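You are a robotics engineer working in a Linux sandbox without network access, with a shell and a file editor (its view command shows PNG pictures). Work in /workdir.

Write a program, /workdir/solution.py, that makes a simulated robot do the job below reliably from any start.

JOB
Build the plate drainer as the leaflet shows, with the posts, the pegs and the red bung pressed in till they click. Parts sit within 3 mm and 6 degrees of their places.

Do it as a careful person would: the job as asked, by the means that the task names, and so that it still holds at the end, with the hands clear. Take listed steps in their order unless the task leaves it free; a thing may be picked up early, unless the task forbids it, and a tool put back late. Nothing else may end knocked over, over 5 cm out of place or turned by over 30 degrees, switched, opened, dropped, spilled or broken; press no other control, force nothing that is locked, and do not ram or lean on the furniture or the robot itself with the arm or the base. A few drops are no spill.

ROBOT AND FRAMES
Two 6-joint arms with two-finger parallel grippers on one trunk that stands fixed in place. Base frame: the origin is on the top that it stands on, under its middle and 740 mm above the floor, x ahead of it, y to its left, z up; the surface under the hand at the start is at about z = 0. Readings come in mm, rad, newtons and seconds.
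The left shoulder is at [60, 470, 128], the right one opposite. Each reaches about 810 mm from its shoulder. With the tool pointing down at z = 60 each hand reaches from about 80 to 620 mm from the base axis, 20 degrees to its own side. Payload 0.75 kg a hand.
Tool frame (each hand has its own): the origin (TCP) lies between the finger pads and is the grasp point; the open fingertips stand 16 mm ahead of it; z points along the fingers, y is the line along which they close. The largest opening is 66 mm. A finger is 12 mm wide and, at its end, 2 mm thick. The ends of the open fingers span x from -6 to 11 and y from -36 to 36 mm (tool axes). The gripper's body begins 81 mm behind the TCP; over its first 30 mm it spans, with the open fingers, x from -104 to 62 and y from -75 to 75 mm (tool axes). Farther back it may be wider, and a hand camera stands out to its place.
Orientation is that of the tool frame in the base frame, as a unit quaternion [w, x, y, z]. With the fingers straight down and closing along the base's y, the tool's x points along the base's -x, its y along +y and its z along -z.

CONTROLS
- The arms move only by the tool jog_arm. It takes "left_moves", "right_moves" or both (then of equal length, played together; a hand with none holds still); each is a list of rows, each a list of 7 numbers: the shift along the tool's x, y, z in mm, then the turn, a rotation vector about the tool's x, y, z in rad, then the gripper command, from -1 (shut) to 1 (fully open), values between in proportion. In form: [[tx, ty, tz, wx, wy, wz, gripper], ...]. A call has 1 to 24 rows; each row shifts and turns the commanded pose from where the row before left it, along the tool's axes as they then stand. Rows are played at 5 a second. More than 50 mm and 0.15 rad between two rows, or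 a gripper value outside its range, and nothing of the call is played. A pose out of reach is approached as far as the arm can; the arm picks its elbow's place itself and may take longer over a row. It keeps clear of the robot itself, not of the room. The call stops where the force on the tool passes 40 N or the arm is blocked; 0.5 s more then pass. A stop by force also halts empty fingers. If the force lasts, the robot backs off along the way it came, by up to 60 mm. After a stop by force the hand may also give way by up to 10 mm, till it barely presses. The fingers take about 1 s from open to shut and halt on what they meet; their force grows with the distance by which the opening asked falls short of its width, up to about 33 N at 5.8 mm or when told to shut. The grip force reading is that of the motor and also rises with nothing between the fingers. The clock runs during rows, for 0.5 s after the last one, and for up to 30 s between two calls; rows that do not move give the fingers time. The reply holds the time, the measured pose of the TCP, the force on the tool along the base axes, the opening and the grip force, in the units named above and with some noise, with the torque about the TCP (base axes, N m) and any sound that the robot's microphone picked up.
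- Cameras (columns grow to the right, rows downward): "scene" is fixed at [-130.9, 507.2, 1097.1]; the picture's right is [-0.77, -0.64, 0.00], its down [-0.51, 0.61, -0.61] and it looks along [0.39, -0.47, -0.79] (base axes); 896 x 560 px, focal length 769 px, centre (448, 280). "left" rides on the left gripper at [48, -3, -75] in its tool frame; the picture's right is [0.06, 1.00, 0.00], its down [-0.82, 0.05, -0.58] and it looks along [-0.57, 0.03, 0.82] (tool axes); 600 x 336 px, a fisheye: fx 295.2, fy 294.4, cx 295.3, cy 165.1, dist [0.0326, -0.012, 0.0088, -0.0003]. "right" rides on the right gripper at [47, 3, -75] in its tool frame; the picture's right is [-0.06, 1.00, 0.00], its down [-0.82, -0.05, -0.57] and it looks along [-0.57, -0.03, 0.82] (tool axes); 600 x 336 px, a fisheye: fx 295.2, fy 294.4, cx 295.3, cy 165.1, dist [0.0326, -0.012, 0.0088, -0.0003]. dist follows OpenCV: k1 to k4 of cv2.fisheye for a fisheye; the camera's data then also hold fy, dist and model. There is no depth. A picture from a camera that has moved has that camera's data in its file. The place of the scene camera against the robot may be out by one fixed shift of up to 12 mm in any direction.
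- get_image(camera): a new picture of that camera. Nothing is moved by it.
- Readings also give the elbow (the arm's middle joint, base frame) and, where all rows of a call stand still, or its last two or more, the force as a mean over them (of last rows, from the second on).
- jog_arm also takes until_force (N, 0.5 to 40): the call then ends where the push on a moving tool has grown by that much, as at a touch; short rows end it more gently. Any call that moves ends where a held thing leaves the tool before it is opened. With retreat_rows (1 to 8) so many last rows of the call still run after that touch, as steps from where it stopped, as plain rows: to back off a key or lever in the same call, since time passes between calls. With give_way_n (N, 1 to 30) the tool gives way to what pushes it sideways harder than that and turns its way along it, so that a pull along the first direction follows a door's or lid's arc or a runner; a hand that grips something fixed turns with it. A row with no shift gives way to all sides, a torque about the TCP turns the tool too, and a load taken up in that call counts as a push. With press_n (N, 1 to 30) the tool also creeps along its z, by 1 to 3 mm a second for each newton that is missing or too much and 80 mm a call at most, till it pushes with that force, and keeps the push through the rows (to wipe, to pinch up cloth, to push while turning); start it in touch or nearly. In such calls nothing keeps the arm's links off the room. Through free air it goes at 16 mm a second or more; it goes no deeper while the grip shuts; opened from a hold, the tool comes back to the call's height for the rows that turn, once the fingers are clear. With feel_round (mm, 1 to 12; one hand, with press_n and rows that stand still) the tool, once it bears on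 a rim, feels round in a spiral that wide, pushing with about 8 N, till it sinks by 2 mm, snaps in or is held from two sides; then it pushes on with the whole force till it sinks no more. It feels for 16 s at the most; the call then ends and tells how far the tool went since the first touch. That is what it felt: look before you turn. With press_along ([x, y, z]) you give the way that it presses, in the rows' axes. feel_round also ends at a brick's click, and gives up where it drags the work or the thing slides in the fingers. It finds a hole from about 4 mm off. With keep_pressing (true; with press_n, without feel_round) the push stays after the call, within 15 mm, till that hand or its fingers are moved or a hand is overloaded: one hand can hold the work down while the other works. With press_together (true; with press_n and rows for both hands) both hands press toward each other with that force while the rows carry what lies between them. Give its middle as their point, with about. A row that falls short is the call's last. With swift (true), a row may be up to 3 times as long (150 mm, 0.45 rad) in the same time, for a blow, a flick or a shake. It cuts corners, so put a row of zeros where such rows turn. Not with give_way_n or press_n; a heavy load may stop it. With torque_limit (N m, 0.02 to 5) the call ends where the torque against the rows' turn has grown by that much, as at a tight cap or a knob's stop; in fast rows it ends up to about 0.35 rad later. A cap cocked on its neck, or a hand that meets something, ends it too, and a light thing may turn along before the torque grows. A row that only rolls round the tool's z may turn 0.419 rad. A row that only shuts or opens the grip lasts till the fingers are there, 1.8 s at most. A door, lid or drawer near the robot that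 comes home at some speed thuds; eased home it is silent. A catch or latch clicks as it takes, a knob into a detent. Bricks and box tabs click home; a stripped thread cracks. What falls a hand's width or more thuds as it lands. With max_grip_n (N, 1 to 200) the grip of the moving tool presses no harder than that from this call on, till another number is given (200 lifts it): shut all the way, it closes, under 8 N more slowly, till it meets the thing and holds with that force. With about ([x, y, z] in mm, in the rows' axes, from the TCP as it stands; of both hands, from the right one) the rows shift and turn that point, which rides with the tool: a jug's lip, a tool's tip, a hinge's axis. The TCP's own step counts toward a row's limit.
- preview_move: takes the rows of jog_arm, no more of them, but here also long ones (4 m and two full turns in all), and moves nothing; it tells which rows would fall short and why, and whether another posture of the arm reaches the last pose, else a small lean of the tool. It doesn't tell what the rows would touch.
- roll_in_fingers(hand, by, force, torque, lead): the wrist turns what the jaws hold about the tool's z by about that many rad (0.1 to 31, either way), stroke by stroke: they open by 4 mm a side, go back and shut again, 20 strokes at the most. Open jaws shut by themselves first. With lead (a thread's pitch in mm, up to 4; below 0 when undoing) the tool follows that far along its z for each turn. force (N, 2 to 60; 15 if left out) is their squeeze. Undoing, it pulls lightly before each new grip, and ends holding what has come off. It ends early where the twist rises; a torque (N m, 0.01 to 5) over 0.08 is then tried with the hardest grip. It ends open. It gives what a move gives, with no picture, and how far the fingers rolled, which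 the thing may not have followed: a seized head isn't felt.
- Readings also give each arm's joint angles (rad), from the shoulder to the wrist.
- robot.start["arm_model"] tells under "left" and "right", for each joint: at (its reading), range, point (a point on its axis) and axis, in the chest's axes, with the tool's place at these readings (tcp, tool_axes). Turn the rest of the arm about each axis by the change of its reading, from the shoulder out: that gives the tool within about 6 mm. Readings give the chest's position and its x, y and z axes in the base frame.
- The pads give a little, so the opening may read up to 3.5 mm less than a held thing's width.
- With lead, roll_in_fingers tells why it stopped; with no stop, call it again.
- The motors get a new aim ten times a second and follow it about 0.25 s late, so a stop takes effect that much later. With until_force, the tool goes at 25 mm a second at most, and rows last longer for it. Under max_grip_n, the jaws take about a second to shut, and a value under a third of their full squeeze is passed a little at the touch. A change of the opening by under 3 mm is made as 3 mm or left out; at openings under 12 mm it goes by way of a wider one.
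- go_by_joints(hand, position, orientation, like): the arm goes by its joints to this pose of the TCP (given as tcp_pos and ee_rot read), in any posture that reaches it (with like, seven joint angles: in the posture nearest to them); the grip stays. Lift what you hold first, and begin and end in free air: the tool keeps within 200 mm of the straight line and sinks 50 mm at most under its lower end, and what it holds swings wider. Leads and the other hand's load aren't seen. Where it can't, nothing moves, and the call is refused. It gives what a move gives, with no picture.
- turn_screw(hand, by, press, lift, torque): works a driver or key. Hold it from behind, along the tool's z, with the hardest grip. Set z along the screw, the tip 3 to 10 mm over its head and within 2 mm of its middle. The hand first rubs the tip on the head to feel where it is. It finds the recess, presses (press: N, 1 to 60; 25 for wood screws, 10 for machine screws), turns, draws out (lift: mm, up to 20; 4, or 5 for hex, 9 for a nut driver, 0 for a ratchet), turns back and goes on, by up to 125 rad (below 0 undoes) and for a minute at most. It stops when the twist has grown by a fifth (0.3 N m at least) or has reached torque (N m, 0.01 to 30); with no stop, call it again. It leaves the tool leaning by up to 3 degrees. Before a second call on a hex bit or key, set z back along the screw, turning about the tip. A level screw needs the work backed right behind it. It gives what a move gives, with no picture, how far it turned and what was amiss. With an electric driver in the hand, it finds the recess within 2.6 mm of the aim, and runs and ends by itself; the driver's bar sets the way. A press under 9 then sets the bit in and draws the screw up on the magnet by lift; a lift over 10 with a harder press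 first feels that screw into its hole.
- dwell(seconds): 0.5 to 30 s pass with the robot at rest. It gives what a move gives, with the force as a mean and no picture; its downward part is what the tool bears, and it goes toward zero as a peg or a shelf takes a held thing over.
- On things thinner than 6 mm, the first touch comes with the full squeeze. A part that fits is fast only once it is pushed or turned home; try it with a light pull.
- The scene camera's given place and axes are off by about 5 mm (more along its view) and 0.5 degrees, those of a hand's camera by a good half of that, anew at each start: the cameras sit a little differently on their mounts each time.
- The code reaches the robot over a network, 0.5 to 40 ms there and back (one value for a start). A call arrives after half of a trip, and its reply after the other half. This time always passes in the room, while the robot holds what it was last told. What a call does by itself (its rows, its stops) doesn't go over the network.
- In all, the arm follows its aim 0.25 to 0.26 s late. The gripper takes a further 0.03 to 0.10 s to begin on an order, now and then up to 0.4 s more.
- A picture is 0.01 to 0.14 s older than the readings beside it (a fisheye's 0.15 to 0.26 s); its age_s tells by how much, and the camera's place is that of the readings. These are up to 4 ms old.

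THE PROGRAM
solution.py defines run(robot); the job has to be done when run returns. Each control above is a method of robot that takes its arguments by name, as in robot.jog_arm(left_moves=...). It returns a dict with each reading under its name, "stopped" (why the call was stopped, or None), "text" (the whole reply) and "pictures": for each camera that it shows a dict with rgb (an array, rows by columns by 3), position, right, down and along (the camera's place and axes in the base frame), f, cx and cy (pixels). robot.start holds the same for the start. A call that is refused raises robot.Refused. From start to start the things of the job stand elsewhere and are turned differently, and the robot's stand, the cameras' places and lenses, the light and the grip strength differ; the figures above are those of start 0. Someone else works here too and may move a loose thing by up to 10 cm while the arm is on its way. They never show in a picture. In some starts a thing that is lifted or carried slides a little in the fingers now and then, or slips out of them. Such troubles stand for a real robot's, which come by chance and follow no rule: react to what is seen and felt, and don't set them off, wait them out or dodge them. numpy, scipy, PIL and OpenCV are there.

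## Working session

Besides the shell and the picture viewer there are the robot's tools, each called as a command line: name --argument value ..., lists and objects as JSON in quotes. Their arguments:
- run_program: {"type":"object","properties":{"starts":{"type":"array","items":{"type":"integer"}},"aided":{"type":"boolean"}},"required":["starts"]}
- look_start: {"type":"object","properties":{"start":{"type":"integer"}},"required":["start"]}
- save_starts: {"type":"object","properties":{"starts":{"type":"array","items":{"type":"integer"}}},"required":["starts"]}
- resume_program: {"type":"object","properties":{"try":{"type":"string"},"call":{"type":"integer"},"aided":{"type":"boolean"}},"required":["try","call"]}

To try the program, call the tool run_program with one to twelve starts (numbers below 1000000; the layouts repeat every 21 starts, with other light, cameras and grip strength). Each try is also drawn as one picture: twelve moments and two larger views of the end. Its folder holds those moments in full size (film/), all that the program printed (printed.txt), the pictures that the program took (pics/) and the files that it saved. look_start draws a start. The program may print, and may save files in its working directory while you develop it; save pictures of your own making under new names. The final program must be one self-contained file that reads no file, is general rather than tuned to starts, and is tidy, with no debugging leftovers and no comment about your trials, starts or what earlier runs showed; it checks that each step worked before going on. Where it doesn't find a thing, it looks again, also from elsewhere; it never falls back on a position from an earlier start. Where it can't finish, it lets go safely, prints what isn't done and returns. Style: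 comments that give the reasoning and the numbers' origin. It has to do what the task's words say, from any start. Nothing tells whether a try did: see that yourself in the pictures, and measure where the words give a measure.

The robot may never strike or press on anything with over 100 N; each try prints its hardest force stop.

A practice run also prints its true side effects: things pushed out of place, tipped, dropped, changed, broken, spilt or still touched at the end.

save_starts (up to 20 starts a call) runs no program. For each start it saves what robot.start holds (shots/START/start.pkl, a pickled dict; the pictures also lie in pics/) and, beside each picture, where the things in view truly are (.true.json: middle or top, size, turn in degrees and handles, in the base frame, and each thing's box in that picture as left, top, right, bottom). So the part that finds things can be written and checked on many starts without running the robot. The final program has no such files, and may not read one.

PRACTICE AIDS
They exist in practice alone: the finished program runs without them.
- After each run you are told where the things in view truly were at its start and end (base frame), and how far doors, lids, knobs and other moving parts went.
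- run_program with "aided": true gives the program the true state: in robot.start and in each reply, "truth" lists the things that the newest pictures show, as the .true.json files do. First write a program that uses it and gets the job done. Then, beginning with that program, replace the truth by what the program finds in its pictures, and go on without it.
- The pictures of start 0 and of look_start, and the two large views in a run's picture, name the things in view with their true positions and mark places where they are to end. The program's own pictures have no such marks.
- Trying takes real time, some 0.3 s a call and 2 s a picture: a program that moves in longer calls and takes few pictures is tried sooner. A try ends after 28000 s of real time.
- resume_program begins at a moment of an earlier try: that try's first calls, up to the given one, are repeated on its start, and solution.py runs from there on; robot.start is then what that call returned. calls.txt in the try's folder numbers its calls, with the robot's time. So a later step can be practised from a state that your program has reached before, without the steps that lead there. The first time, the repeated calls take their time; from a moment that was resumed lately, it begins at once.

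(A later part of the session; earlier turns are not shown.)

```bash
cd /workdir && cat src/55_arm.py src/60_chart.py
```

```text
# ---------------------------------------------------------------------------------------------
# An arm: its kinematics, the errors of these, and moves that allow for the joints' friction.
# ---------------------------------------------------------------------------------------------

class Trouble(Exception):
    """A step did not work out; the caller may try it another way."""


class Missing(Trouble):
    """A thing was looked for everywhere in vain."""


class Chain:
    """The arm as robot.start describes it: six revolute joints."""

    JOINTS = [0, 1, 3, 4, 5, 6]     # the third entry of the readings is no joint

    def __init__(self, start, side):
        model, chest = start["arm_model"][side], pose(start["chest position"])
        self.home, self.limits = np.array(model["at"])[self.JOINTS], np.array(model["range"])[self.JOINTS]
        self.axes = unit(np.array(model["axis"])[self.JOINTS])
        self.points = moved(chest, np.array(model["point"])[self.JOINTS])
        self.tool = chest @ pose(model["tcp"], Rotation.from_matrix(np.transpose(model["tool_axes"])).as_matrix())
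        self.twists = np.zeros((6, 4, 4))
        self.twists[:, :3, :3], self.twists[:, :3, 3] = cross(np.eye(3), self.axes[:, None]), cross(self.points, self.axes)
        self.squares = self.twists @ self.twists

    def forward(self, angles):
        """The tool's pose, and each joint's axis and a point on it, by Rodrigues' formula."""
        turn = (angles - self.home)[:, None, None]
        links = IDENTITY + np.sin(turn) * self.twists + (1 - np.cos(turn)) * self.squares
        for i in range(1, 6):
            links[i] = links[i - 1] @ links[i]
        turned = links[:, :3, :3]
        return links[5] @ self.tool, dots(turned, self.axes[:, None]), dots(turned, self.points[:, None]) + links[:, :3, 3]

    def slopes(self, angles):
        """The tool's pose and its Jacobian."""
        tool, axes, points = self.forward(angles)
        return tool, jacobian(tool, axes, points)


def jacobian(tool, axes, points):
    """How each joint shifts and turns the tool, in base axes."""
    return np.concatenate([cross(axes, tool[:3, 3] - points), axes], 1).T


def pose_error(goal, now):
    return np.concatenate([goal[:3, 3] - now[:3, 3], cv2.Rodrigues(goal[:3, :3] @ now[:3, :3].T)[0].ravel()])


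def blend(a, b, share):
    error = pose_error(b, a) * share
    return pose(a[:3, 3] + error[:3], rotation(error[3:]) @ a[:3, :3])


class HandPhoto(Photo):
    def __init__(self, picture, arm):
        super().__init__(picture)
        self.arm = arm
        self.take_at(arm.angles.copy(), arm.gap)

    def take_at(self, angles, gap):
        self.angles = angles
        self.cover([moved(inverse(self.arm.mount), (body + gap / 2 * Y) * (1, side, 1))
                    for body in FINGER_BODIES for side in (1, -1)])

    @property
    def camera(self):
        return self.arm.true_pose(self.angles) @ self.arm.mount


class Arm:
    # What the readings don't know, as standard deviations: where the arm's foot stands, the
    # joints' zeros, the gripper's seat on the wrist, and the sag of shoulder, elbow and wrist.
    ERRORS = np.r_[[5] * 3, [0.6 * DEG] * 3, np.array([3, 3, 3, 4, 4, 4]) * DEG, [0.7] * 3, [0.4 * DEG] * 3,
                   [0.5 * DEG] * 3]
    # How far a joint's command must lead it before it moves (rad), from small reversing steps.
    SLACK = np.array([1.8, 11.5, 5.5, 1.6, 2.5, 1.8]) * 1e-3
    # With a straighter elbow, friction alone reads as 40 N and stops the move.
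    STRAIGHTEST = 0.5
    # Torque (N mm) for each rad that a joint lags, from pressing on the table.
    STIFFNESS = np.array([260, 260, 260, 40, 40, 40]) * 1e3
    # Rows of balls along the upper arm's outer half and along the forearm, as shares of their ends.
    LINKS = np.vstack([np.linspace((0.5, 0.5, 0, 0), (0, 1, 0, 0), 4), np.linspace((0, 0, 1, 0), (0, 0, 0, 1), 8)])

    def __init__(self, robot, side):
        self.robot, self.side, self.chain = robot, side, Chain(robot.start, side)
        self.errors = np.zeros(len(self.ERRORS))
        self.opening, self.clicked, self.grasp, self.last_photo, self.wood = OPEN, False, None, None, None
        self.read(robot.start)
        self.command, self.way = self.angles.copy(), np.zeros(6)
        self.given_mount = self.mount = inverse(self.chain.tool) @ camera_pose(robot.start["pictures"][side])

    def refined(self, angles, measured, rounding):
        """Joint angles that square rounded ones with the tool's measured pose."""
        tool, slopes = self.chain.slopes(angles)
        weighed = slopes.T / np.array([0.12] * 3 + [1e-3] * 3) ** 2
        return angles + np.linalg.solve(weighed @ slopes + np.eye(6) / rounding ** 2, weighed @ pose_error(measured, tool))

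    def read(self, reply):
        w, x, y, z = reply[self.side + "_ee_rot"]
        measured = pose(reply[self.side + "_tcp_pos"], Rotation.from_quat([x, y, z, w]).as_matrix())
        self.angles = self.refined(np.array(reply[self.side + "_joint angles"])[Chain.JOINTS], measured, 6e-4)
        self.gap = reply[self.side + "_finger_gap"]
        self.push = reply.get(self.side + "_mean force", reply[self.side + "_contact_force"])[2]

    def true_frames(self, angles, errors):
        """As Chain.forward, with the errors allowed for."""
        tool, axes, points = self.chain.forward(angles)
        # Sag grows with how far the hand stands out from a joint, here in units of 400 mm.
        out = tool[:3, 3] - 100 * tool[:3, 2] - points
        levers = (out[:, 0] * axes[:, 1] - out[:, 1] * axes[:, 0]) / 400
        bent = angles + errors[6:12]
        bent[[1, 2, 4]] += errors[18:] * levers[[1, 2, 4]]
        tool, axes, points = self.chain.forward(bent)
        foot = nudge(errors[:6])
        foot[:3, 3] += self.chain.points[0] - foot[:3, :3] @ self.chain.points[0]
        return foot @ tool @ nudge(errors[12:18]), axes @ foot[:3, :3].T, moved(foot, points)

    def true_pose(self, angles):
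        return self.true_frames(angles, self.errors)[0]

    def error_slopes(self, angles):
        """How each error nudges the tool, in the tool's frame."""
        back, steps = inverse(self.true_pose(angles)), self.errors + 1e-4 * np.eye(len(self.errors))
        return np.transpose([pose_error(back @ self.true_frames(angles, errors)[0], IDENTITY) for errors in steps]) / 1e-4

    @property
    def place(self):
        return self.true_pose(self.angles)

    def balls(self, angles, in_hand):
        """Balls that fill the arm's links, followed by those given in the tool's frame."""
        tool, axes, points = self.true_frames(angles, self.errors)
        shoulder, elbow, wrist = points[[1, 2, 4]]
        # The upper arm is an L, 300 mm up and 60 mm ahead, with the elbow's motor in its corner.
        corner = shoulder + rotation(-axes[1] * np.arctan(60 / 300)) @ (elbow - shoulder) * 0.98
        links = self.LINKS @ [[*shoulder, 30], [*corner, 50], [*elbow, 46], [*wrist, 32]]
        return np.concatenate([links, moved_balls(tool, in_hand)])

    def posture(self, goal):
        """Joint angles for a tool pose, elbow up and wrist unflipped, by the nominal geometry."""
        shoulder, elbow, wrist = self.chain.points[[1, 2, 4]]
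        upper, fore = np.linalg.norm(elbow - shoulder), np.linalg.norm(wrist - elbow)
        out = goal[:3, 3] - goal[:3, 2] * np.linalg.norm(self.chain.tool[:3, 3] - wrist) - shoulder
        far = np.linalg.norm(out)
        if not 150 < far < upper + fore - 2:
            return None

        def arm_angles(v):
            d = np.linalg.norm(v)
            rise = np.arcsin(v[2] / d) + np.arccos((upper ** 2 + d ** 2 - fore ** 2) / (2 * upper * d))
            bend = np.arccos((d ** 2 - upper ** 2 - fore ** 2) / (2 * upper * fore))
            return np.array([np.arctan2(v[1], v[0]) * self.chain.axes[0, 2], -rise, bend])

        angles = self.chain.home.copy()
        angles[:3] += arm_angles(out) - arm_angles(wrist - shoulder)
        angles[3:5] = 0, self.chain.home[4]
        _, axes, points = self.chain.forward(angles)
        forearm = unit(points[4] - points[2])
        under = np.cross(axes[4], forearm)
        level = self.chain.home[4] - np.arccos(unit(wrist - elbow) @ self.chain.tool[:3, 2])
        angles[3] = np.arctan2(np.cross(under, goal[:3, 2]) @ axes[3], under @ goal[:3, 2])
        angles[4] = level + np.arccos(np.clip(forearm @ goal[:3, 2], -1, 1))
        tool, axes, _ = self.chain.forward(angles)
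        angles[5] = wrap(angles[5] + np.arctan2(np.cross(tool[:3, 0], goal[:3, 0]) @ axes[5], tool[:3, 0] @ goal[:3, 0]))
        return angles

    def solve(self, goal, seed=None):
        """Joint readings at which the tool truly stands at a pose, or None if it is out of reach."""
        angles = self.posture(goal) if seed is None else seed.copy()
        if angles is None:
            return None
        for _ in range(12):
            frames = self.true_frames(angles, self.errors)
            error = pose_error(goal, frames[0])
            if abs(error[:3]).max() < 0.1 and abs(error[3:]).max() < 5e-4:
                return angles
            step = np.linalg.solve(jacobian(*frames) + 1e-9 * np.eye(6), error)
            angles += step / max(1, abs(step).max() / 0.4)
        return None

    def ease(self, angles):
        """How far (rad) a posture is from the joints' ends, a straight elbow and a straight wrist."""
        if angles is None:
            return -1.0
        ends = np.minimum(angles - self.chain.limits[:, 0], self.chain.limits[:, 1] - angles).min()
        return min(ends - 0.1, angles[2] - self.STRAIGHTEST, angles[4] - 0.25)

    def play(self, commands, **options):
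        """Send joint commands as rows of jog_arm, one row each."""
        grip = float(np.clip(2 * self.opening / OPEN - 1, -1, 1))
        for first in range(0, len(commands), 24):
            rows, here = [], self.chain.forward(self.command)[0]
            for command in commands[first:first + 24]:
                there = self.chain.forward(command)[0]
                rows.append([*six_of(inverse(here) @ there).tolist(), grip])
                here, self.command = there, command.copy()
            reply = self.robot.jog_arm(**{self.side + "_moves": rows}, **options)
            self.read(reply)
            self.clicked |= "snap" in reply["text"]
            if reply["stopped"]:
                self.command, self.way = self.angles.copy(), np.zeros(6)
                raise Trouble(f"the {self.side} arm {reply['stopped']}")

    def rows_between(self, first, last, speed):
        """Even steps of the joints that jog_arm accepts: 50 mm and 0.15 rad a row, five a second."""
        count = 1
        while True:
            steps = np.linspace(first, last, count + 1)
            poses = [self.chain.forward(step)[0] for step in steps]
            moves = np.array([pose_error(b, a) for a, b in zip(poses, poses[1:])])
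            excess = max(np.linalg.norm(moves[:, :3], axis=1).max() / min(48, speed / 5 + 15),
                         np.linalg.norm(moves[:, 3:], axis=1).max() / 0.145, abs(steps[1] - first).max() / 0.2)
            if excess <= 1:
                return list(steps[1:])
            count = max(count + 1, int(count * excess))

    def lag(self, angles, way):
        """How far the commands lead the joints, which came to a posture going up (1) or down (-1)."""
        tool, _, points = self.chain.forward(angles)
        # The shoulder's friction and sag grow with how far out it holds the hand.
        lever = np.hypot(*(tool[:2, 3] - 100 * tool[:2, 2] - points[1, :2])) / 400
        lag = way * self.SLACK
        lag[1] = (lag[1] - 0.018) * lever + 0.012
        return lag

    def follow(self, path, speed=200.0):
        """Run through joint postures. Each command leads by the slack in the way its joint goes."""
        before, commands = self.angles.copy(), []
        here, command, way = self.angles.copy(), self.command.copy(), np.zeros(6)
        for posture in path:
            going = abs(posture - here) > 6e-4
            way[going], here[going] = np.sign(posture - here)[going], posture[going]
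            goal = np.where(going, posture + self.lag(posture, way), command)
            rows = self.rows_between(command, goal, speed)
            # The motors lag by a good row, so a long run rests for one lest it cut the next corner.
            commands += rows + [goal] * (len(rows) > 1)
            command = goal
        self.play(commands + [command] * (len(rows) == 1))
        # Rows are only steps, so the true command is unknown: infer it from where the joints rest.
        slid = (way != 0) & (abs(self.angles - before) > 1.5e-3)
        self.way[slid] = way[slid]
        in_band = np.clip(self.command, *(self.angles + self.lag(self.angles, np.full(6, w)) for w in (-1, 1)))
        inferred = np.where(slid, self.angles + self.lag(self.angles, self.way), in_band)
        # Stick and slip scatter the joints by about 4 mrad, and that much is not to be learnt from.
        self.command = inferred + np.clip(0.4 * (self.command - inferred), -0.003, 0.003)

    def line(self, goals, speed=200.0, start=None):
        """The postures along straight lines through tool poses, a row's time apart."""
        angles = self.angles if start is None else start
        here, path = self.true_pose(angles), []
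        for goal in goals:
            error = pose_error(goal, here)
            count = int(np.ceil(max(np.linalg.norm(error[:3]) / (speed / 5), np.linalg.norm(error[3:]) / 0.12, 0.1)))
            for i in range(count):
                angles = self.solve(blend(here, goal, (i + 1) / count), angles)
                if self.ease(angles) < -0.09:
                    raise Trouble(f"a way is out of the {self.side} arm's reach")
                path.append(angles)
            here = goal
        return path

    def go(self, *goals, speed=200.0):
        self.follow(self.line(goals, speed), speed)

    def creep(self, goal, points):
        """A small step to a pose that puts the given points of the tool's frame first, tilt last."""
        place, slopes = self.place, self.chain.slopes(self.angles + self.errors[6:12])[1]
        weights, levers = np.array([3.0, 3.0, 1.2]), moved(place, points) - place[:3, 3]
        rows = [weights[:, None] * (slopes[:3] + np.cross(slopes[3:].T, lever).T) for lever in levers]
        rows = np.vstack(rows + [80 * slopes[3:]])
        wanted = np.r_[(weights * (moved(goal, points) - moved(place, points))).ravel(), 80 * pose_error(goal, place)[3:]]
        damping = np.full(6, 20.0)
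        step = np.linalg.solve(rows.T @ rows + np.diag(damping ** 2), rows.T @ wanted)
        # The shoulder jumps by some 8 mrad when it turns back, so it is not asked for less.
        if step[1] * self.way[1] < 0 and abs(step[1]) < 0.008:
            damping[1] = 1e5
            step = np.linalg.solve(rows.T @ rows + np.diag(damping ** 2), rows.T @ wanted)
        self.follow([self.angles + step], 50)

    def prime(self, goal):
        """Have the shoulder turn back now, if a pose needs that, and not in the middle of fine work."""
        angles = self.solve(goal, self.angles)
        if angles is not None and (angles - self.angles)[1] * self.way[1] <= 0:
            self.follow([self.angles + np.sign(angles - self.angles) * (0, 0.005, 0, 0, 0, 0)], 50)

    def bear_down(self, reference, more):
        """Push down harder by so many newtons, with the tool kept over a reference pose.

        Merely aiming deeper would swing the tool forward, since the wrist follows its command
        while shoulder and elbow lag. So each joint is led by the torque that it has to add.
        """
        slopes, astray = self.chain.slopes(self.angles)[1], pose_error(reference, self.place) * (1, 1, 0, 1, 1, 1)
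        command = self.command + 0.5 * np.linalg.solve(slopes, astray) - more * slopes[2] / self.STIFFNESS
        self.play(self.rows_between(self.command, command, 40) + [command] * 2)

    def open_to(self, opening, **options):
        self.opening = opening
        self.play([self.command] * 2, **options)

    def photograph(self):
        picture = self.robot.get_image(camera=self.side)["pictures"][self.side]
        # A resting arm creeps toward its command, so the picture's own pose is the newest reading.
        self.angles = self.refined(self.angles, camera_pose(picture) @ inverse(self.given_mount), 3e-3)
        photo = HandPhoto(picture, self)
        if self.wood is None:
            # An arm's first picture is mostly table, and nearly all the rest is bluer than that.
            tints = photo.tints[photo.clear > 0]
            blueness = np.percentile(tints[:, 0], 25)
            self.wood = blueness, np.median(tints[abs(tints[:, 0] - blueness) < 0.05, 1])
        self.last_photo = photo
        return photo

    def imagine(self, angles, gap):
        """A stand-in for the picture that another posture would give."""
        photo = copy.copy(self.last_photo)
        photo.take_at(angles, gap)
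        return photo

    def find_fingers(self):
        """The camera sits some millimetres off its given place: measure that on the fingertips."""
        view = View(Photo(self.robot.start["pictures"][self.side]), finger_outline(self.gap), inverse(self.mount))
        fit = match([view], spread(2.5, 0.4))[0]
        if fit.support > 0.6:
            self.mount = inverse(fit.place)


def camera_pose(picture):
    axes = np.transpose([picture["right"], picture["down"], picture["along"]])
    return pose(picture["position"], Rotation.from_matrix(axes).as_matrix())


# ---------------------------------------------------------------------------------------------
# The chart: one Kalman filter for the errors of both arms and the places of all things.
# ---------------------------------------------------------------------------------------------

def flat(mm, degrees):
    """The covariance of a pose that stays on the table."""
    return spread((mm, mm, 0), (0, 0, degrees))


class Thing:
    """Its seat is its pose in the frame of what holds it: a hand, another thing or the table.

    A thing that is fast sits in its holder with so little play that the two are seen as one.
    """

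    def __init__(self, kind, seat, holder=None):
        self.kind, self.seat, self.holder = kind, seat, holder
        self.lost = self.fast = self.taken = False

    @property
    def place(self):
        return self.seat if self.holder is None else self.holder.place @ self.seat

    @property
    def root(self):
        return self.holder.root if isinstance(self.holder, Thing) else self


class Chart:
    # What the model of an arm leaves unexplained in one picture, taken at the wrist.
    ARM_NOISE = carry(shift(z=-100)) @ spread(0.3, 0.08) @ carry(shift(z=-100)).T

    def __init__(self, arms):
        self.slots, self.covariance = {}, np.zeros((0, 0))
        for arm in arms:
            self.enter(arm, np.diag(arm.ERRORS ** 2))

    def enter(self, key, covariance):
        """Start, or start again, the estimate for an arm or a thing."""
        if key not in self.slots:
            self.slots[key] = np.arange(len(covariance)) + len(self.covariance)
            self.covariance = np.pad(self.covariance, (0, len(covariance)))
        self.covariance[self.slots[key], :] = self.covariance[:, self.slots[key]] = 0
        self.loosen(key, covariance)

    def loosen(self, key, covariance):
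        self.covariance[np.ix_(self.slots[key], self.slots[key])] += covariance

    def expect(self, photo, thing):
        """A thing's pose in the camera's frame, its slopes by the state, and the arms' own noise."""
        view = inverse(photo.camera) @ thing.place
        slopes, noise = np.zeros((6, len(self.covariance))), np.zeros((6, 6))
        link, within = thing, np.eye(4)
        while isinstance(link, Thing):
            slopes[:, self.slots[link]] = carry(inverse(within))
            link, within = link.holder, link.seat @ within
        # A hand's camera sees what that hand holds whatever the arm's errors are.
        if link is not photo.arm:
            hands = [(photo.arm, photo.angles, -carry(inverse(photo.arm.mount @ view)))]
            hands += [(link, link.angles, carry(inverse(within)))] if link else []
            for arm, angles, lever in hands:
                slopes[:, self.slots[arm]] = lever @ arm.error_slopes(angles)
                noise += lever @ self.ARM_NOISE @ lever.T
        return view, slopes, noise + spread(0.02, 0.01)

    def doubt(self, photos, thing):
        """The joint covariance of the poses at which a thing should show in some pictures."""
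        places, slopes, noises = zip(*(self.expect(photo, thing) for photo in photos))
        own = [noise + self.bias(thing.kind.shape, place) for noise, place in zip(noises, places)]
        return np.vstack(slopes) @ self.covariance @ np.vstack(slopes).T + block_diag(*own)

    def apply(self, step):
        for key, slot in self.slots.items():
            if isinstance(key, Thing):
                key.seat = key.seat @ nudge(step[slot])
            else:
                key.errors = key.errors + step[slot]

    @staticmethod
    def bias(shape, place):
        """The error of a fit that no number of edge points averages out.

        Blur and shade make a thing seem some 0.4 mm larger or smaller all round, and so nearer
        or farther, or make one side seem so, which reads as a lean toward the camera.
        """
        sight = inverse(place)[:3, 3] - shape.middle
        share, along = 0.4 / shape.radius, np.outer(unit(sight), unit(sight))
        bias, lever = spread(0.1, 0.03), carry(shift(*shape.middle))
        bias[:3, :3] += share ** 2 * np.outer(sight, sight)
        bias[3:, 3:] += (1.5 * share) ** 2 * (np.eye(3) - along)
        return lever @ bias @ lever.T

    def absorb(self, thing, fit):
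        """Update the chart by a fit. Returns False, changing nothing, if the two can't be squared."""
        error = np.linalg.inv(fit.information + np.linalg.inv(spread(300, 200))) + self.bias(thing.kind.shape, fit.place)
        before = {key: dict(vars(key)) for key in self.slots}
        step = np.zeros(len(self.covariance))
        for _ in range(3):
            view, slopes, noise = self.expect(fit.photo, thing)
            news = six_of(inverse(view) @ fit.place) + slopes @ step
            trust = np.linalg.inv(slopes @ self.covariance @ slopes.T + noise + error)
            gain = self.covariance @ slopes.T @ trust
            change = gain @ news - step
            self.apply(change)
            step += change
            if abs(slopes @ change)[:3].max() < 1.5:
                break
        if news @ trust @ news > 60:
            for key, values in before.items():
                vars(key).update(values)
            return False
        self.covariance = self.covariance - np.einsum("ik,kj", gain, slopes @ self.covariance)
        self.covariance = (self.covariance + self.covariance.T) / 2
        return True
```

```bash
cd /workdir && cat src/70_space.py src/75_bench.py
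```

```text
# ---------------------------------------------------------------------------------------------
# Planning: postures and ways that keep an arm clear of everything known.
# ---------------------------------------------------------------------------------------------

FAR, NEAR = 16.0, 2.5       # clearances: for quick moves (the tool sags by up to 10 mm), for slow ones
STANDOFF = 60.0             # the hand comes straight at a part, and leaves it, over this distance


def strain(angles):
    """How unhandy a posture is: a stretched arm and a straight or twisted wrist place badly."""
    return (2 * max(0.9 - angles[2], 0) + 2 * max(0.8 - angles[4], 0) + 0.4 * abs(angles[3])
            + max(abs(angles[5]) - 2.3, 0) + 2 * max(angles[2] - 2.4, 0))


def effort(a, b):
    return float(np.linalg.norm((a - b) * (1, 1, 1, 0.4, 0.5, 0.3)))


def load(opening, part=None, seat=None):
    """Balls, in the tool's frame, for the hand and what it holds."""
    balls = hand_balls(round(opening))
    return balls if part is None else np.vstack([balls, moved_balls(part.seat if seat is None else seat, part.kind.shape.balls)])


class Space:
    """A snapshot of what one arm has to keep clear of."""

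    def __init__(self, arm, things, other_arm):
        self.arm, self.other_arm = arm, other_arm
        self.solids = [(thing.kind, inverse(thing.place)) for thing in things]
        bounds = np.array([thing.kind.shape.bounds for thing in things])
        self.middles = np.array([moved(thing.place, b.mean(0)) for thing, b in zip(things, bounds)])
        self.halves = np.array([abs(thing.place[:3, :3]) @ (b[1] - b[0]) / 2 for thing, b in zip(things, bounds)])

    @staticmethod
    def between(a, b):
        return (cdist(a[:, :3], b[:, :3]) - a[:, 3:] - b[:, 3]).min()

    def gap(self, balls, least):
        """The distance from some balls to the nearest thing, or `least` if that is less."""
        outside = np.maximum(abs(balls[:, None, :3] - self.middles) - self.halves, 0)
        rough = (np.sqrt(dots(outside, outside)) - balls[:, 3:]).min(0)
        for (kind, back), distance in zip(self.solids, rough):
            if distance < least + kind.berth:
                least = kind.shape.gap(moved_balls(back, balls), least + kind.berth) - kind.berth
        return least

    def clearance(self, angles, in_hand, enough=60.0):
        balls = self.arm.balls(angles, in_hand)
        links, hand = balls[:-len(in_hand)], balls[-len(in_hand):]
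        # Links are drawn generously, so the hand may come right up to those of its own arm.
        own = self.between(links[:-3], hand) + 20
        # Fingertips may graze the table when they take something off it.
        table = (balls[:, 2] - balls[:, 3]).min() + NEAR + 1
        return self.gap(balls, min(enough, own, table, self.between(balls, self.other_arm) - 6))

    def stretch(self, first, last, in_hand, seed=None):
        """The postures at both ends of a straight move, and its clearance; None if it won't do."""
        count, path, least = int(np.linalg.norm(last[:3, 3] - first[:3, 3]) / 15) + 2, [seed], FAR
        for share in np.linspace(0, 1, count):
            path.append(self.arm.solve(blend(first, last, share), path[-1]))
            if self.arm.ease(path[-1]) < 0:
                return None
            least = min(least, self.clearance(path[-1], in_hand, least))
            if least < NEAR:
                return None
        return path[1], path[-1], least

    def room(self, angles, in_hand):
        """The clearance on a journey: small things on the table aren't charted, so the hand stays over them."""
        hand = moved_balls(self.arm.true_pose(angles), in_hand)
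        return min(self.clearance(angles, in_hand), (hand[:, 2] - hand[:, 3]).min() - 25)

    def passable(self, a, b, in_hand, want):
        """Whether the joints may run straight from a to b; tight ends must widen out on the way."""
        ends = [self.room(angles, in_hand) - 1.5 for angles in (a, b)]
        probes = np.array([self.arm.balls(angles, in_hand)[:, :3] for angles in np.linspace(a, b, 5)])
        length = 4 * np.linalg.norm(np.diff(probes, axis=0), axis=2).max() + 1e-6
        gone = 0.0
        while gone < length:
            need = min(want - 1.5, ends[0] + 0.1 * gone, ends[1] + 0.1 * (length - gone))
            spare = self.room(a + (b - a) * gone / length, in_hand) - need
            if spare < 0:
                return False
            gone += max(spare, 8)
        return True

    def route(self, goal, in_hand, want):
        """A way to a posture, or None. Ways grow from both ends till they meet: first through
        higher and drawn-in postures, then through random ones near those reached so far."""
        start, arm, random = self.arm.angles, self.arm, np.random.default_rng(0)
        if self.passable(start, goal, in_hand, want):
            return [goal]
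        anchors, trees = [start, goal, (start + goal) / 2], ([[start]], [[goal]])
        vias = [arm.solve(shift(z=rise) @ arm.true_pose(q), q) for q in anchors for rise in (50, 110, 170)]
        vias += [q - np.array([0, lean, 0, 0, 0, 0]) for q in anchors for lean in (0.15, 0.35)]
        vias = sorted((q for q in vias if q is not None), key=lambda q: effort(start, q) + effort(q, goal))
        strays = (tree[random.integers(len(tree))][-1] + random.normal((0, -0.1, -0.1, 0, 0, 0), 0.25)
                  for tree in trees * 150)
        for via in chain(vias, strays):
            if arm.ease(via) < 0 or self.room(via, in_hand) < want:
                continue
            for tree in trees:
                for way in sorted(tree, key=lambda way: effort(way[-1], via))[:3]:
                    if self.passable(way[-1], via, in_hand, want):
                        tree.append(way + [via])
                        break
            if all(tree[-1][-1] is via for tree in trees):
                return self.shortened(trees[0][-1] + trees[1][-1][-2::-1], in_hand, want)
        return None

    def shortened(self, way, in_hand, want):
        """A way's postures after its first, less those that can be cut out."""
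        if len(way) == 1:
            return []
        skip = next((i for i in range(len(way) - 1, 1, -1) if self.passable(way[0], way[i], in_hand, want)), 1)
        return [way[skip]] + self.shortened(way[skip:], in_hand, want)

    def visits(self, frame, kind, grasp, seat, rise, count=5):
        """Ways to have a hand at a part that stands at `frame`: (cost, turn), the best first.

        The open hand must be able to come and go along its fingers, and the shut one to carry the
        part, which has the pose `seat` in the hand, straight up or down over `rise`.
        """
        postures = [(self.arm.posture(frame @ turn @ inverse(seat)), turn) for turn in kind.turns]
        postures = sorted((p for p in postures if self.arm.ease(p[0]) > -0.25), key=lambda p: strain(p[0]))
        found, shut = [], load(grasp.width)
        for rough, turn in postures:
            tool = frame @ turn @ inverse(seat)
            coming = self.stretch(tool, tool @ shift(z=-STANDOFF), load(grasp.opening), rough)
            lifting = coming and self.stretch(tool, shift(z=rise) @ tool, shut, coming[0])
            if lifting:
                found.append((strain(coming[0]) + 4 / min(coming[2], lifting[2]), turn))
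                if len(found) == count:
                    break
        return sorted(found, key=lambda visit: visit[0])


# ---------------------------------------------------------------------------------------------
# The bench: both arms, the things found so far, and looking at them.
# ---------------------------------------------------------------------------------------------

class Bench:
    # The line of sight, in the camera's frame, through the middle of the band above the fingers.
    SIGHT = unit((0, -0.3, 1))

    def __init__(self, robot):
        self.left, self.right = self.arms = Arm(robot, "left"), Arm(robot, "right")
        self.chart, self.things = Chart(self.arms), [Thing(TRUNK, np.eye(4))]

    def add(self, kind, seat, doubt, holder=None):
        thing = Thing(kind, seat, holder)
        self.things.append(thing)
        self.chart.enter(thing, doubt)
        return thing

    @property
    def known(self):
        return [thing for thing in self.things if not thing.root.lost]

    def all(self, kind):
        return [thing for thing in self.things if thing.kind is kind]

    def contents(self, holder):
        return [thing for thing in self.things if thing.holder is holder]

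    def other(self, arm):
        return self.right if arm is self.left else self.left

    def load(self, arm):
        return load(max(arm.gap, arm.opening), *self.contents(arm))

    def space(self, arm, *skip, other_angles=None, other_gap=None):
        other = self.other(arm)
        # A holder that is lost can't be far, so its last place is still kept clear of.
        things = [thing for thing in self.things if thing not in skip and thing.holder is not arm
                  and (not thing.root.lost or self.contents(thing.root))]
        angles = other.angles if other_angles is None else other_angles
        return Space(arm, things, other.balls(angles, load(other_gap or other.gap)))

    def travel(self, arm, goal):
        """Go to a posture, round whatever is in the way."""
        for want, speed in ((FAR, 200), (FAR / 2, 60)) if arm.ease(goal) > -0.09 else ():
            route = self.space(arm).route(goal, self.load(arm), want)
            if route:
                return arm.follow(route, speed)
        raise Trouble(f"the {arm.side} arm finds no free way")

    def parking(self, arm):
        """A posture high on an arm's own side, out of the other's way."""
        side = 1 if arm is self.left else -1
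        return arm.solve(pose((290, side * 370, 270), pointing(-side * 25)))

    def park(self, arm):
        if effort(arm.angles, self.parking(arm)) > 0.1:
            self.travel(arm, self.parking(arm))

    def viewpoints(self, arm, target, distance, pitches=(-10, 10, 28, 45), rolls=(0,), berth=0.0):
        """Postures from which a point is in plain view, the nearest first."""
        space, in_hand, options = self.space(arm), self.load(arm) if self.contents(arm) else load(OPEN), []
        for yaw, pitch, roll in product(range(-180, 180, 20), pitches, rolls):
            axes = pointing(yaw, pitch, roll)
            tool = pose(target - axes @ moved(arm.mount, self.SIGHT * distance), axes)
            rough = arm.posture(tool)
            if arm.ease(rough) > 0:
                options.append((effort(arm.angles, rough) + strain(rough) + abs(pitch - 10) / 100, tool, rough))
        for _, tool, rough in sorted(options, key=lambda option: option[0]):
            angles = arm.solve(tool, rough)
            if arm.ease(angles) > 0 and space.clearance(angles, in_hand, FAR + 4) > FAR + 3:
                if space.between(arm.balls(angles, in_hand), space.other_arm) > berth:
                    yield angles

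    def look_from(self, arm, postures):
        """Go to one of the first few postures, and there open an empty hand out of its camera's way."""
        for angles in islice(postures, 3):
            with suppress(Trouble):
                self.travel(arm, angles)
                if arm.opening < OPEN and not self.contents(arm):
                    arm.open_to(OPEN)
                return True
        return False

    def whole(self, thing):
        """A thing's shape with all that is fast in it, and the things that this stands for."""
        shape, members = thing.kind.shape, [member for member in self.contents(thing) if member.fast]
        for member in members:
            shape = shape.plus(member.kind.shape, member.seat)
        return shape, [thing] + members

    def in_front(self, photo, members):
        """Everything else that may hide edges in a picture, the other arm included."""
        back, other, body = inverse(photo.camera), self.other(photo.arm), Shape()
        balls = other.balls(other.angles, load(other.gap))
        body.bars = np.c_[balls[:, :3] - balls[:, 3:] * Z, balls[:, :3] + balls[:, 3:] * Z, balls[:, 3] + 1]
        return [(body, back)] + [(thing.kind.shape, back @ thing.place) for thing in self.known if thing not in members]

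    def measure(self, thing, photos):
        """Fits of a thing, one for each of the pictures that have enough of it in view."""
        (shape, members), enough = self.whole(thing), max(20, len(thing.kind.shape.samples) / 16)
        views = [View(photo, shape, inverse(photo.camera) @ thing.place, self.in_front(photo, members)) for photo in photos]
        views = [view for view in views if len(view.points) >= 0.7 * enough]
        fits = match(views, self.chart.doubt([view.photo for view in views], thing)) if views else []
        return [fit for fit in fits if fit.count >= enough]

    def accept(self, thing, fits, least):
        """Correct the chart by those fits that have so much support. Returns {photo: whether it showed the thing}."""
        return {fit.photo: fit.support >= least and self.chart.absorb(thing, fit) for fit in fits}

    def see(self, thing, photo, least=0.5):
        return any(self.accept(thing, self.measure(thing, [photo]), least).values())
```

```bash
cd /workdir && cat src/77_survey.py
```

```text
# ---------------------------------------------------------------------------------------------
# The survey: finding the things, the walls and the arms' errors.
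# ---------------------------------------------------------------------------------------------

class Cloud:
    """Where in the space round a spot a paint is, going by (photo, stain) pairs."""

    SIZE, CELL = np.array([120, 120, 54]), 3.0

    def __init__(self, spot, stains):
        self.corner, volume = np.r_[spot[:2] - self.CELL * self.SIZE[:2] / 2, -2 * self.CELL], 0
        self.cells = self.corner + self.CELL * (np.indices(self.SIZE).reshape(3, -1).T + 0.5)
        for photo, stain in stains:
            back = inverse(photo.camera)[None]
            volume += stain[photo.cells(back[:, :3, :3], back[:, :3, 3], self.cells, 2, (0, 0), photo.size // 2)][0]
        # One picture alone stains a whole cone of space; the cube favours what several agree on.
        volume = np.pad(((volume / len(stains)) ** 3).reshape(self.SIZE)[1:-1, 1:-1, 1:-1], 1)
        self.maps = {blur: gaussian_filter(volume, blur) for blur in (0.7, 1.5, 3)}

    def search(self, shape, attitude, free):
        """(score, pose, doubt) for poses that put a shape into the paint, the best first. They differ
        from `attitude` only in the `free` ones of a nudge's six numbers."""
        random, ways = np.random.default_rng(0), np.eye(6)[list(free)] * (100, 100, 100, 1, 1, 1)
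        points, weights = moved(attitude, random.choice(shape.balls[:, :3], 48)), self.maps[0.7].ravel() ** 4 + 1e-30
        quaternions = random.normal(size=(len(ways) ** 2 * 800, 4)) * np.r_[ways[:, 3:].sum(0), 1]
        turns = Rotation.from_quat(quaternions)
        shifts = random.choice(self.cells, len(turns), p=weights / weights.sum()) - turns.apply(random.choice(points, len(turns)))

        def scores(draws, blur):
            nudges = draws @ ways
            at = points @ Rotation.from_rotvec(nudges[:, 3:]).as_matrix().transpose(0, 2, 1) + nudges[:, None, :3]
            return self.maps[blur][tuple(np.clip((at - self.corner) // self.CELL, 0, self.SIZE - 1).astype(int).T)].mean(0)

        apart, sizes = min(0.45 * shape.radius, 25), np.repeat([100, shape.radius], 3)[list(free)]
        best = climb(np.c_[shifts / 100, turns.as_rotvec()][:, list(free)], scores, sizes,
                     [(3, 0, apart, 40)] + [(3, 9, apart, 30)] * 3 + [(1.5, 5, apart, 20)] * 3 + [(0.7, 2, apart, 12)] * 3)
        lever = carry(inverse(attitude)) @ ways.T / sizes * np.where(sizes == 100, 5, apart / 2)
        return [(score, nudge(draw @ ways) @ attitude, lever @ lever.T) for score, draw in zip(scores(best, 0.7), best)]


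class Surveyor(Bench):
    # High over the table and between the shoulders, where nothing that stands on it can be met:
    # the tool's position, then its yaw and pitch. Together they show all that the arms can reach.
    OVERVIEWS = {"right": [((200, -240, 290), (10, -22)), ((270, -240, 310), (5, -3)), ((330, -250, 340), (0, 13)),
                           ((290, -330, 320), (-75, 5)), ((250, -130, 300), (70, 0))],
                 "left": [((200, 160, 270), (-10, -20)), ((260, 150, 290), (-5, -2)), ((320, 150, 320), (0, 14)),
                          ((290, 260, 310), (60, 8)), ((260, 100, 300), (-75, 5))]}
    NOWHERE = shift(x=-1000)        # where things are charted till they are found

    def overview(self, swing=0.0):
        photos = []
        for arm in self.right, self.left:
            self.park(self.other(arm))
            for position, (yaw, pitch) in self.OVERVIEWS[arm.side]:
                with suppress(Trouble):
                    self.travel(arm, arm.solve(pose(position, pointing(yaw + swing, pitch))))
                    photos.append(arm.photograph())
        return photos

    def close_up(self, arm, point, distance, unlike=(), rolls=(0,)):
        """A picture of a point from a posture unlike some earlier pictures', or None."""
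        self.park(self.other(arm))
        fresh = (angles for angles in self.viewpoints(arm, point, distance, rolls=rolls)
                 if all(photo.arm is not arm or np.linalg.norm((angles - photo.angles) * (1, 1, 1, 1, 1, 0.5)) > 0.75
                        for photo in unlike))
        return arm.photograph() if self.look_from(arm, fresh) else None

    def arm_by(self, point):
        """The arm to look at a point with: an empty one, and of those the nearer."""
        return min(self.arms, key=lambda arm: (len(self.contents(arm)), abs(arm.chain.points[0, 1] - point[1])))

    def sightings(self, thing, photos):
        """Where the paints of a thing, or of what it holds, suggest that it stands: (photo, pose)."""
        shape, members = self.whole(thing)
        bodies, (low, high) = {}, shape.bounds + [[-12], [12]]
        for member in members:
            if member.kind.paint:
                points = moved(inverse(thing.place) @ member.place, member.kind.painted)
                bodies[member.kind.paint] = np.vstack([bodies.get(member.kind.paint, points[:0]), points])
        corners = np.array([(low[0], low[1], 0), (high[0], low[1], 0), (high[0], high[1], 0), (low[0], high[1], 0)])
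        halo = np.vstack([Shape.between(a, b, sum(high[:2] - low[:2]) / 14)[0] for a, b in zip(corners, np.roll(corners, 1, 0))])
        swing = 0.25 if thing.kind is LEAFLET else np.pi       # a leaflet faces its reader
        found = [(score, photo, place) for photo in photos
                 for score, place in photo.scan(inverse(photo.camera), bodies, halo, photo.arm.wood, swing)]
        found = sorted((f for f in found if f[0] > 0.1 and self.vacant(thing, f[2])), key=lambda f: -f[0])
        return [f[1:] for f in found[:6]]

    def vacant(self, thing, place):
        """Whether a thing could stand at a place, going by the others known."""
        middle = np.array([[*moved(place, thing.kind.shape.middle)[:2], 3, 0]])
        return all(other.kind.shape.gap(moved_balls(inverse(other.place), middle), 9) > 8
                   for other in self.known if other.root is not thing)

    def find(self, thing, photos):
        """Look for a thing anywhere on the table in some pictures, and chart it."""
        def put(place, mm, degrees):
            thing.seat = on_table(*place[:2, 3], heading(place))
            self.chart.enter(thing, flat(mm, degrees))

        candidates, last = [], thing.seat
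        for photo, place in self.sightings(thing, photos):
            # Paint alone doesn't tell which way round these stand.
            for turn in {BASE: (0, 180), BLOCK: (0, 180), CADDY: (0, 30, 60, 90, 120, 150)}.get(thing.kind, (0,)):
                put(place @ spin(Z, turn * DEG), 8, 10 if thing.kind is CADDY else 5)
                candidates += [fit for fit in self.measure(thing, [photo]) if fit.support > 0.5]
            if any(fit.support > 0.7 and fit.count >= 60 for fit in candidates):
                break
        for fit in sorted(candidates, key=lambda candidate: -candidate.merit):
            put(fit.photo.camera @ fit.place, 100, 30)
            if self.chart.absorb(thing, fit):
                for other in photos:
                    if other is not fit.photo:
                        self.see(thing, other)
                thing.lost = False
                return True
        thing.seat = last
        return False

    def find_room(self, photos):
        """The table ends where its wood gives way to the paler walls along a whole line."""
        xs, ys = np.arange(180, 1000, 3.0), np.arange(400, -900, -3.0)
        grid, blueness = np.dstack(np.meshgrid(xs, ys, 0, indexing="ij")), np.full((len(xs), len(ys)), np.nan)
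        for photo in photos:
            seen = moved(inverse(photo.camera), grid)
            pixels = photo.project(seen).astype(np.float32)
            tint = cv2.remap(photo.tints[..., 0], pixels, None, cv2.INTER_LINEAR) - photo.arm.wood[0]
            # A spot that looks like wood from anywhere is wood; from elsewhere it may be hidden.
            blueness = np.fmin(blueness, np.where(photo.shows(pixels) & (np.linalg.norm(seen, axis=2) < 750), tint, np.nan))

        def edge(lines, places):
            level = np.array([np.nanpercentile(line, 12) if np.isfinite(line).sum() > 40 else np.nan
                              for line in np.clip(lines, -0.03, 0.2)])
            steps = [level[i + 2:i + 12].min() - level[i - 8:i - 1].max() for i in range(8, len(level) - 12)]
            return places[8 + np.nanargmax(steps)]

        beyond_arm = ys < self.right.chain.points[0, 1]
        right = edge(blueness.T[beyond_arm], ys[beyond_arm])
        room = self.add(ROOM, on_table(edge(blueness[:, ys > right], xs), right, 0), flat(5, 1.5))
        for photo in photos:
            self.see(room, photo, 0.3)

    def expect(self, kind):
        """Chart a thing that has yet to be found, with what comes packed in it."""
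        thing = self.add(kind, self.NOWHERE, flat(100, 30))
        thing.lost = True
        for part, seat in PACKED.get(kind, ()):
            self.add(part, seat, spread(0.2, 0.3), thing).fast = True
        return thing

    def heaps(self, part, photos, spot):
        """Rough (pose, doubt) pairs for a part that may lie any way up near a spot, going by its paint."""
        paint, shape = part.kind.paint or GREY, part.kind.shape
        unlike = [thing for thing in self.known if thing.kind is not LEAFLET and thing.kind.paint != paint
                  and not (paint in (WHITE, GREY) and thing.kind in (HOOP, POST, ROOM))]
        cloud = Cloud(spot, [(photo, photo.stain(paint, photo.arm.wood, self.in_front(photo, unlike))) for photo in photos])
        found = [heap for rest in part.kind.rests for heap in cloud.search(shape, rest, [0, 1, 5])]
        for score, place, doubt in cloud.search(shape, shift(*-shape.middle), range(6))[:6]:
            # Paint tells little of which end is which.
            flipped = place @ shift(*shape.middle) @ spin(X, np.pi) @ shift(*-shape.middle)
            found += [(score, place, doubt), (score, flipped, doubt)]
        best = max(score for score, _, _ in found)
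        return [(place, doubt) for score, place, doubt in found if score > max(0.15, 0.6 * best)]

    def rummage(self, thing, photos, guesses):
        """Chart a thing at whichever of some (pose, doubt) pairs the edges in several pictures agree
        on best. Returns whether they agree well."""
        def put(place, doubt):
            thing.seat = place
            self.chart.enter(thing, doubt)

        def odds(guess):
            put(*guess)
            fits = self.measure(thing, photos)
            # Each direction in which the pose is free adds merit by chance.
            return sum(fit.merit for fit in fits) - 3 * np.linalg.matrix_rank(guess[1])

        put(*max(guesses, key=odds))
        return sum(self.accept(thing, self.measure(thing, photos), 0.5).values()) >= 2

    def circle(self, point, distances):
        """Pictures of a point from several sides."""
        photos = []
        for distance in distances:
            photo = self.close_up(self.arm_by(point), point, distance, photos, (-15, 0, 15))
            photos += [photo] * (photo is not None)
        return photos

    def trace_part(self, part, spot):
        """Look for a part near a spot, and again from closer to where it seems to be."""
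        for distances in (330, 300, 360, 280), (230, 260, 200, 240):
            photos = self.circle(spot, distances)
            guesses = self.heaps(part, photos, spot) if len(photos) > 1 else []
            if not guesses:
                return False
            sure, spot = self.rummage(part, photos, guesses), moved(part.place, part.kind.shape.middle)
        return sure

    def trace_holder(self, holder, spot, last):
        photos = self.circle(spot, (330, 300, 360, 280))
        guesses = [(last @ spin(Z, turn * DEG), flat(45, 10)) for turn in (0, 25, -25)]
        near = np.linalg.norm(last[:3, 3] - spot) < 100
        return ((near and self.rummage(holder, photos, guesses)) or self.find(holder, photos)) and self.confirm(holder, photos)

    def hunt(self, thing):
        """Look for a thing that is lost: round its last place, if it had one, then everywhere."""
        last, middle = thing.place, moved(thing.place, thing.kind.shape.middle)
        spots = [np.array([x, y, 30.0]) for x in (140, 340, 540) for y in range(300, -600, -200)]
        if middle[0] > -500:
            spots = [np.r_[middle[:2], 30]] + sorted(spots, key=lambda spot: np.linalg.norm(spot - middle))
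        for spot in spots:
            thing.lost = True
            if self.trace_part(thing, spot) if thing.kind.grasps else self.trace_holder(thing, spot, last):
                thing.lost = False
                return self.square(thing)
        thing.seat, thing.lost = last, True
        raise Missing(f"the {thing.kind.name} can't be found")

    def square(self, thing):
        """Of the poses in which a thing looks the same, chart the handiest: a rail face up, a rod's y level."""
        turn, up = IDENTITY, thing.place[2, :3]
        if thing.kind in (LONG_RAIL, SHORT_RAIL) and up[2] < 0:
            turn = shift(z=2 * thing.kind.shape.middle[2]) @ spin(X, np.pi)
        elif len(thing.kind.turns) > 2:
            turn = spin(Z, np.arctan2(up[1], up[0]))
        thing.seat = thing.seat @ turn
        self.chart.enter(thing, spread(2, 2))

    def confirm(self, thing, unlike=()):
        """Check from close by that a thing is where the chart has it, and what it seemed."""
        photos, middle = list(unlike), moved(thing.place, self.whole(thing)[0].middle)
        for distance in (240, 300, 200):
            photo = self.close_up(self.arm_by(middle), middle, distance, photos)
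            if photo and self.see(thing, photo, 0.52):
                return True
            photos += [photo] * (photo is not None)
        return False

    def calibrate(self, base):
        """Pictures of the base from varied postures pin down the errors of each arm."""
        for arm, further in (self.left, 40), (self.right, 0):
            photos = []
            for x, distance in (0, 290), (-40, 260), (40, 300), (0, 240):
                point = moved(base.place, (x if arm is self.right else -60, 0, 16))
                photo = self.close_up(arm, point, distance + further, photos, rolls=(-22, 0, 22))
                if photo and self.see(base, photo):
                    photos.append(photo)

    def survey(self):
        for arm in self.arms:
            arm.find_fingers()
        base = self.expect(BASE)
        for swing in (0, 20, -20):
            photos = self.overview(swing)
            if self.find(base, photos):
                break
        else:
            raise Trouble("the base can't be found")
        self.find_room(photos)
        for kind in (LEAFLET, LEAFLET, STAND, BLOCK, CADDY, BUNG, LONG_RAIL, LONG_RAIL, SHORT_RAIL, SHORT_RAIL):
            self.find(self.expect(kind), photos)
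        self.calibrate(base)
        for thing in self.things:
            if thing.holder is None and thing.kind not in (TRUNK, ROOM, LEAFLET, BASE) and (thing.lost or not self.confirm(thing)):
                with suppress(Missing):
                    self.hunt(thing)
        return base
```

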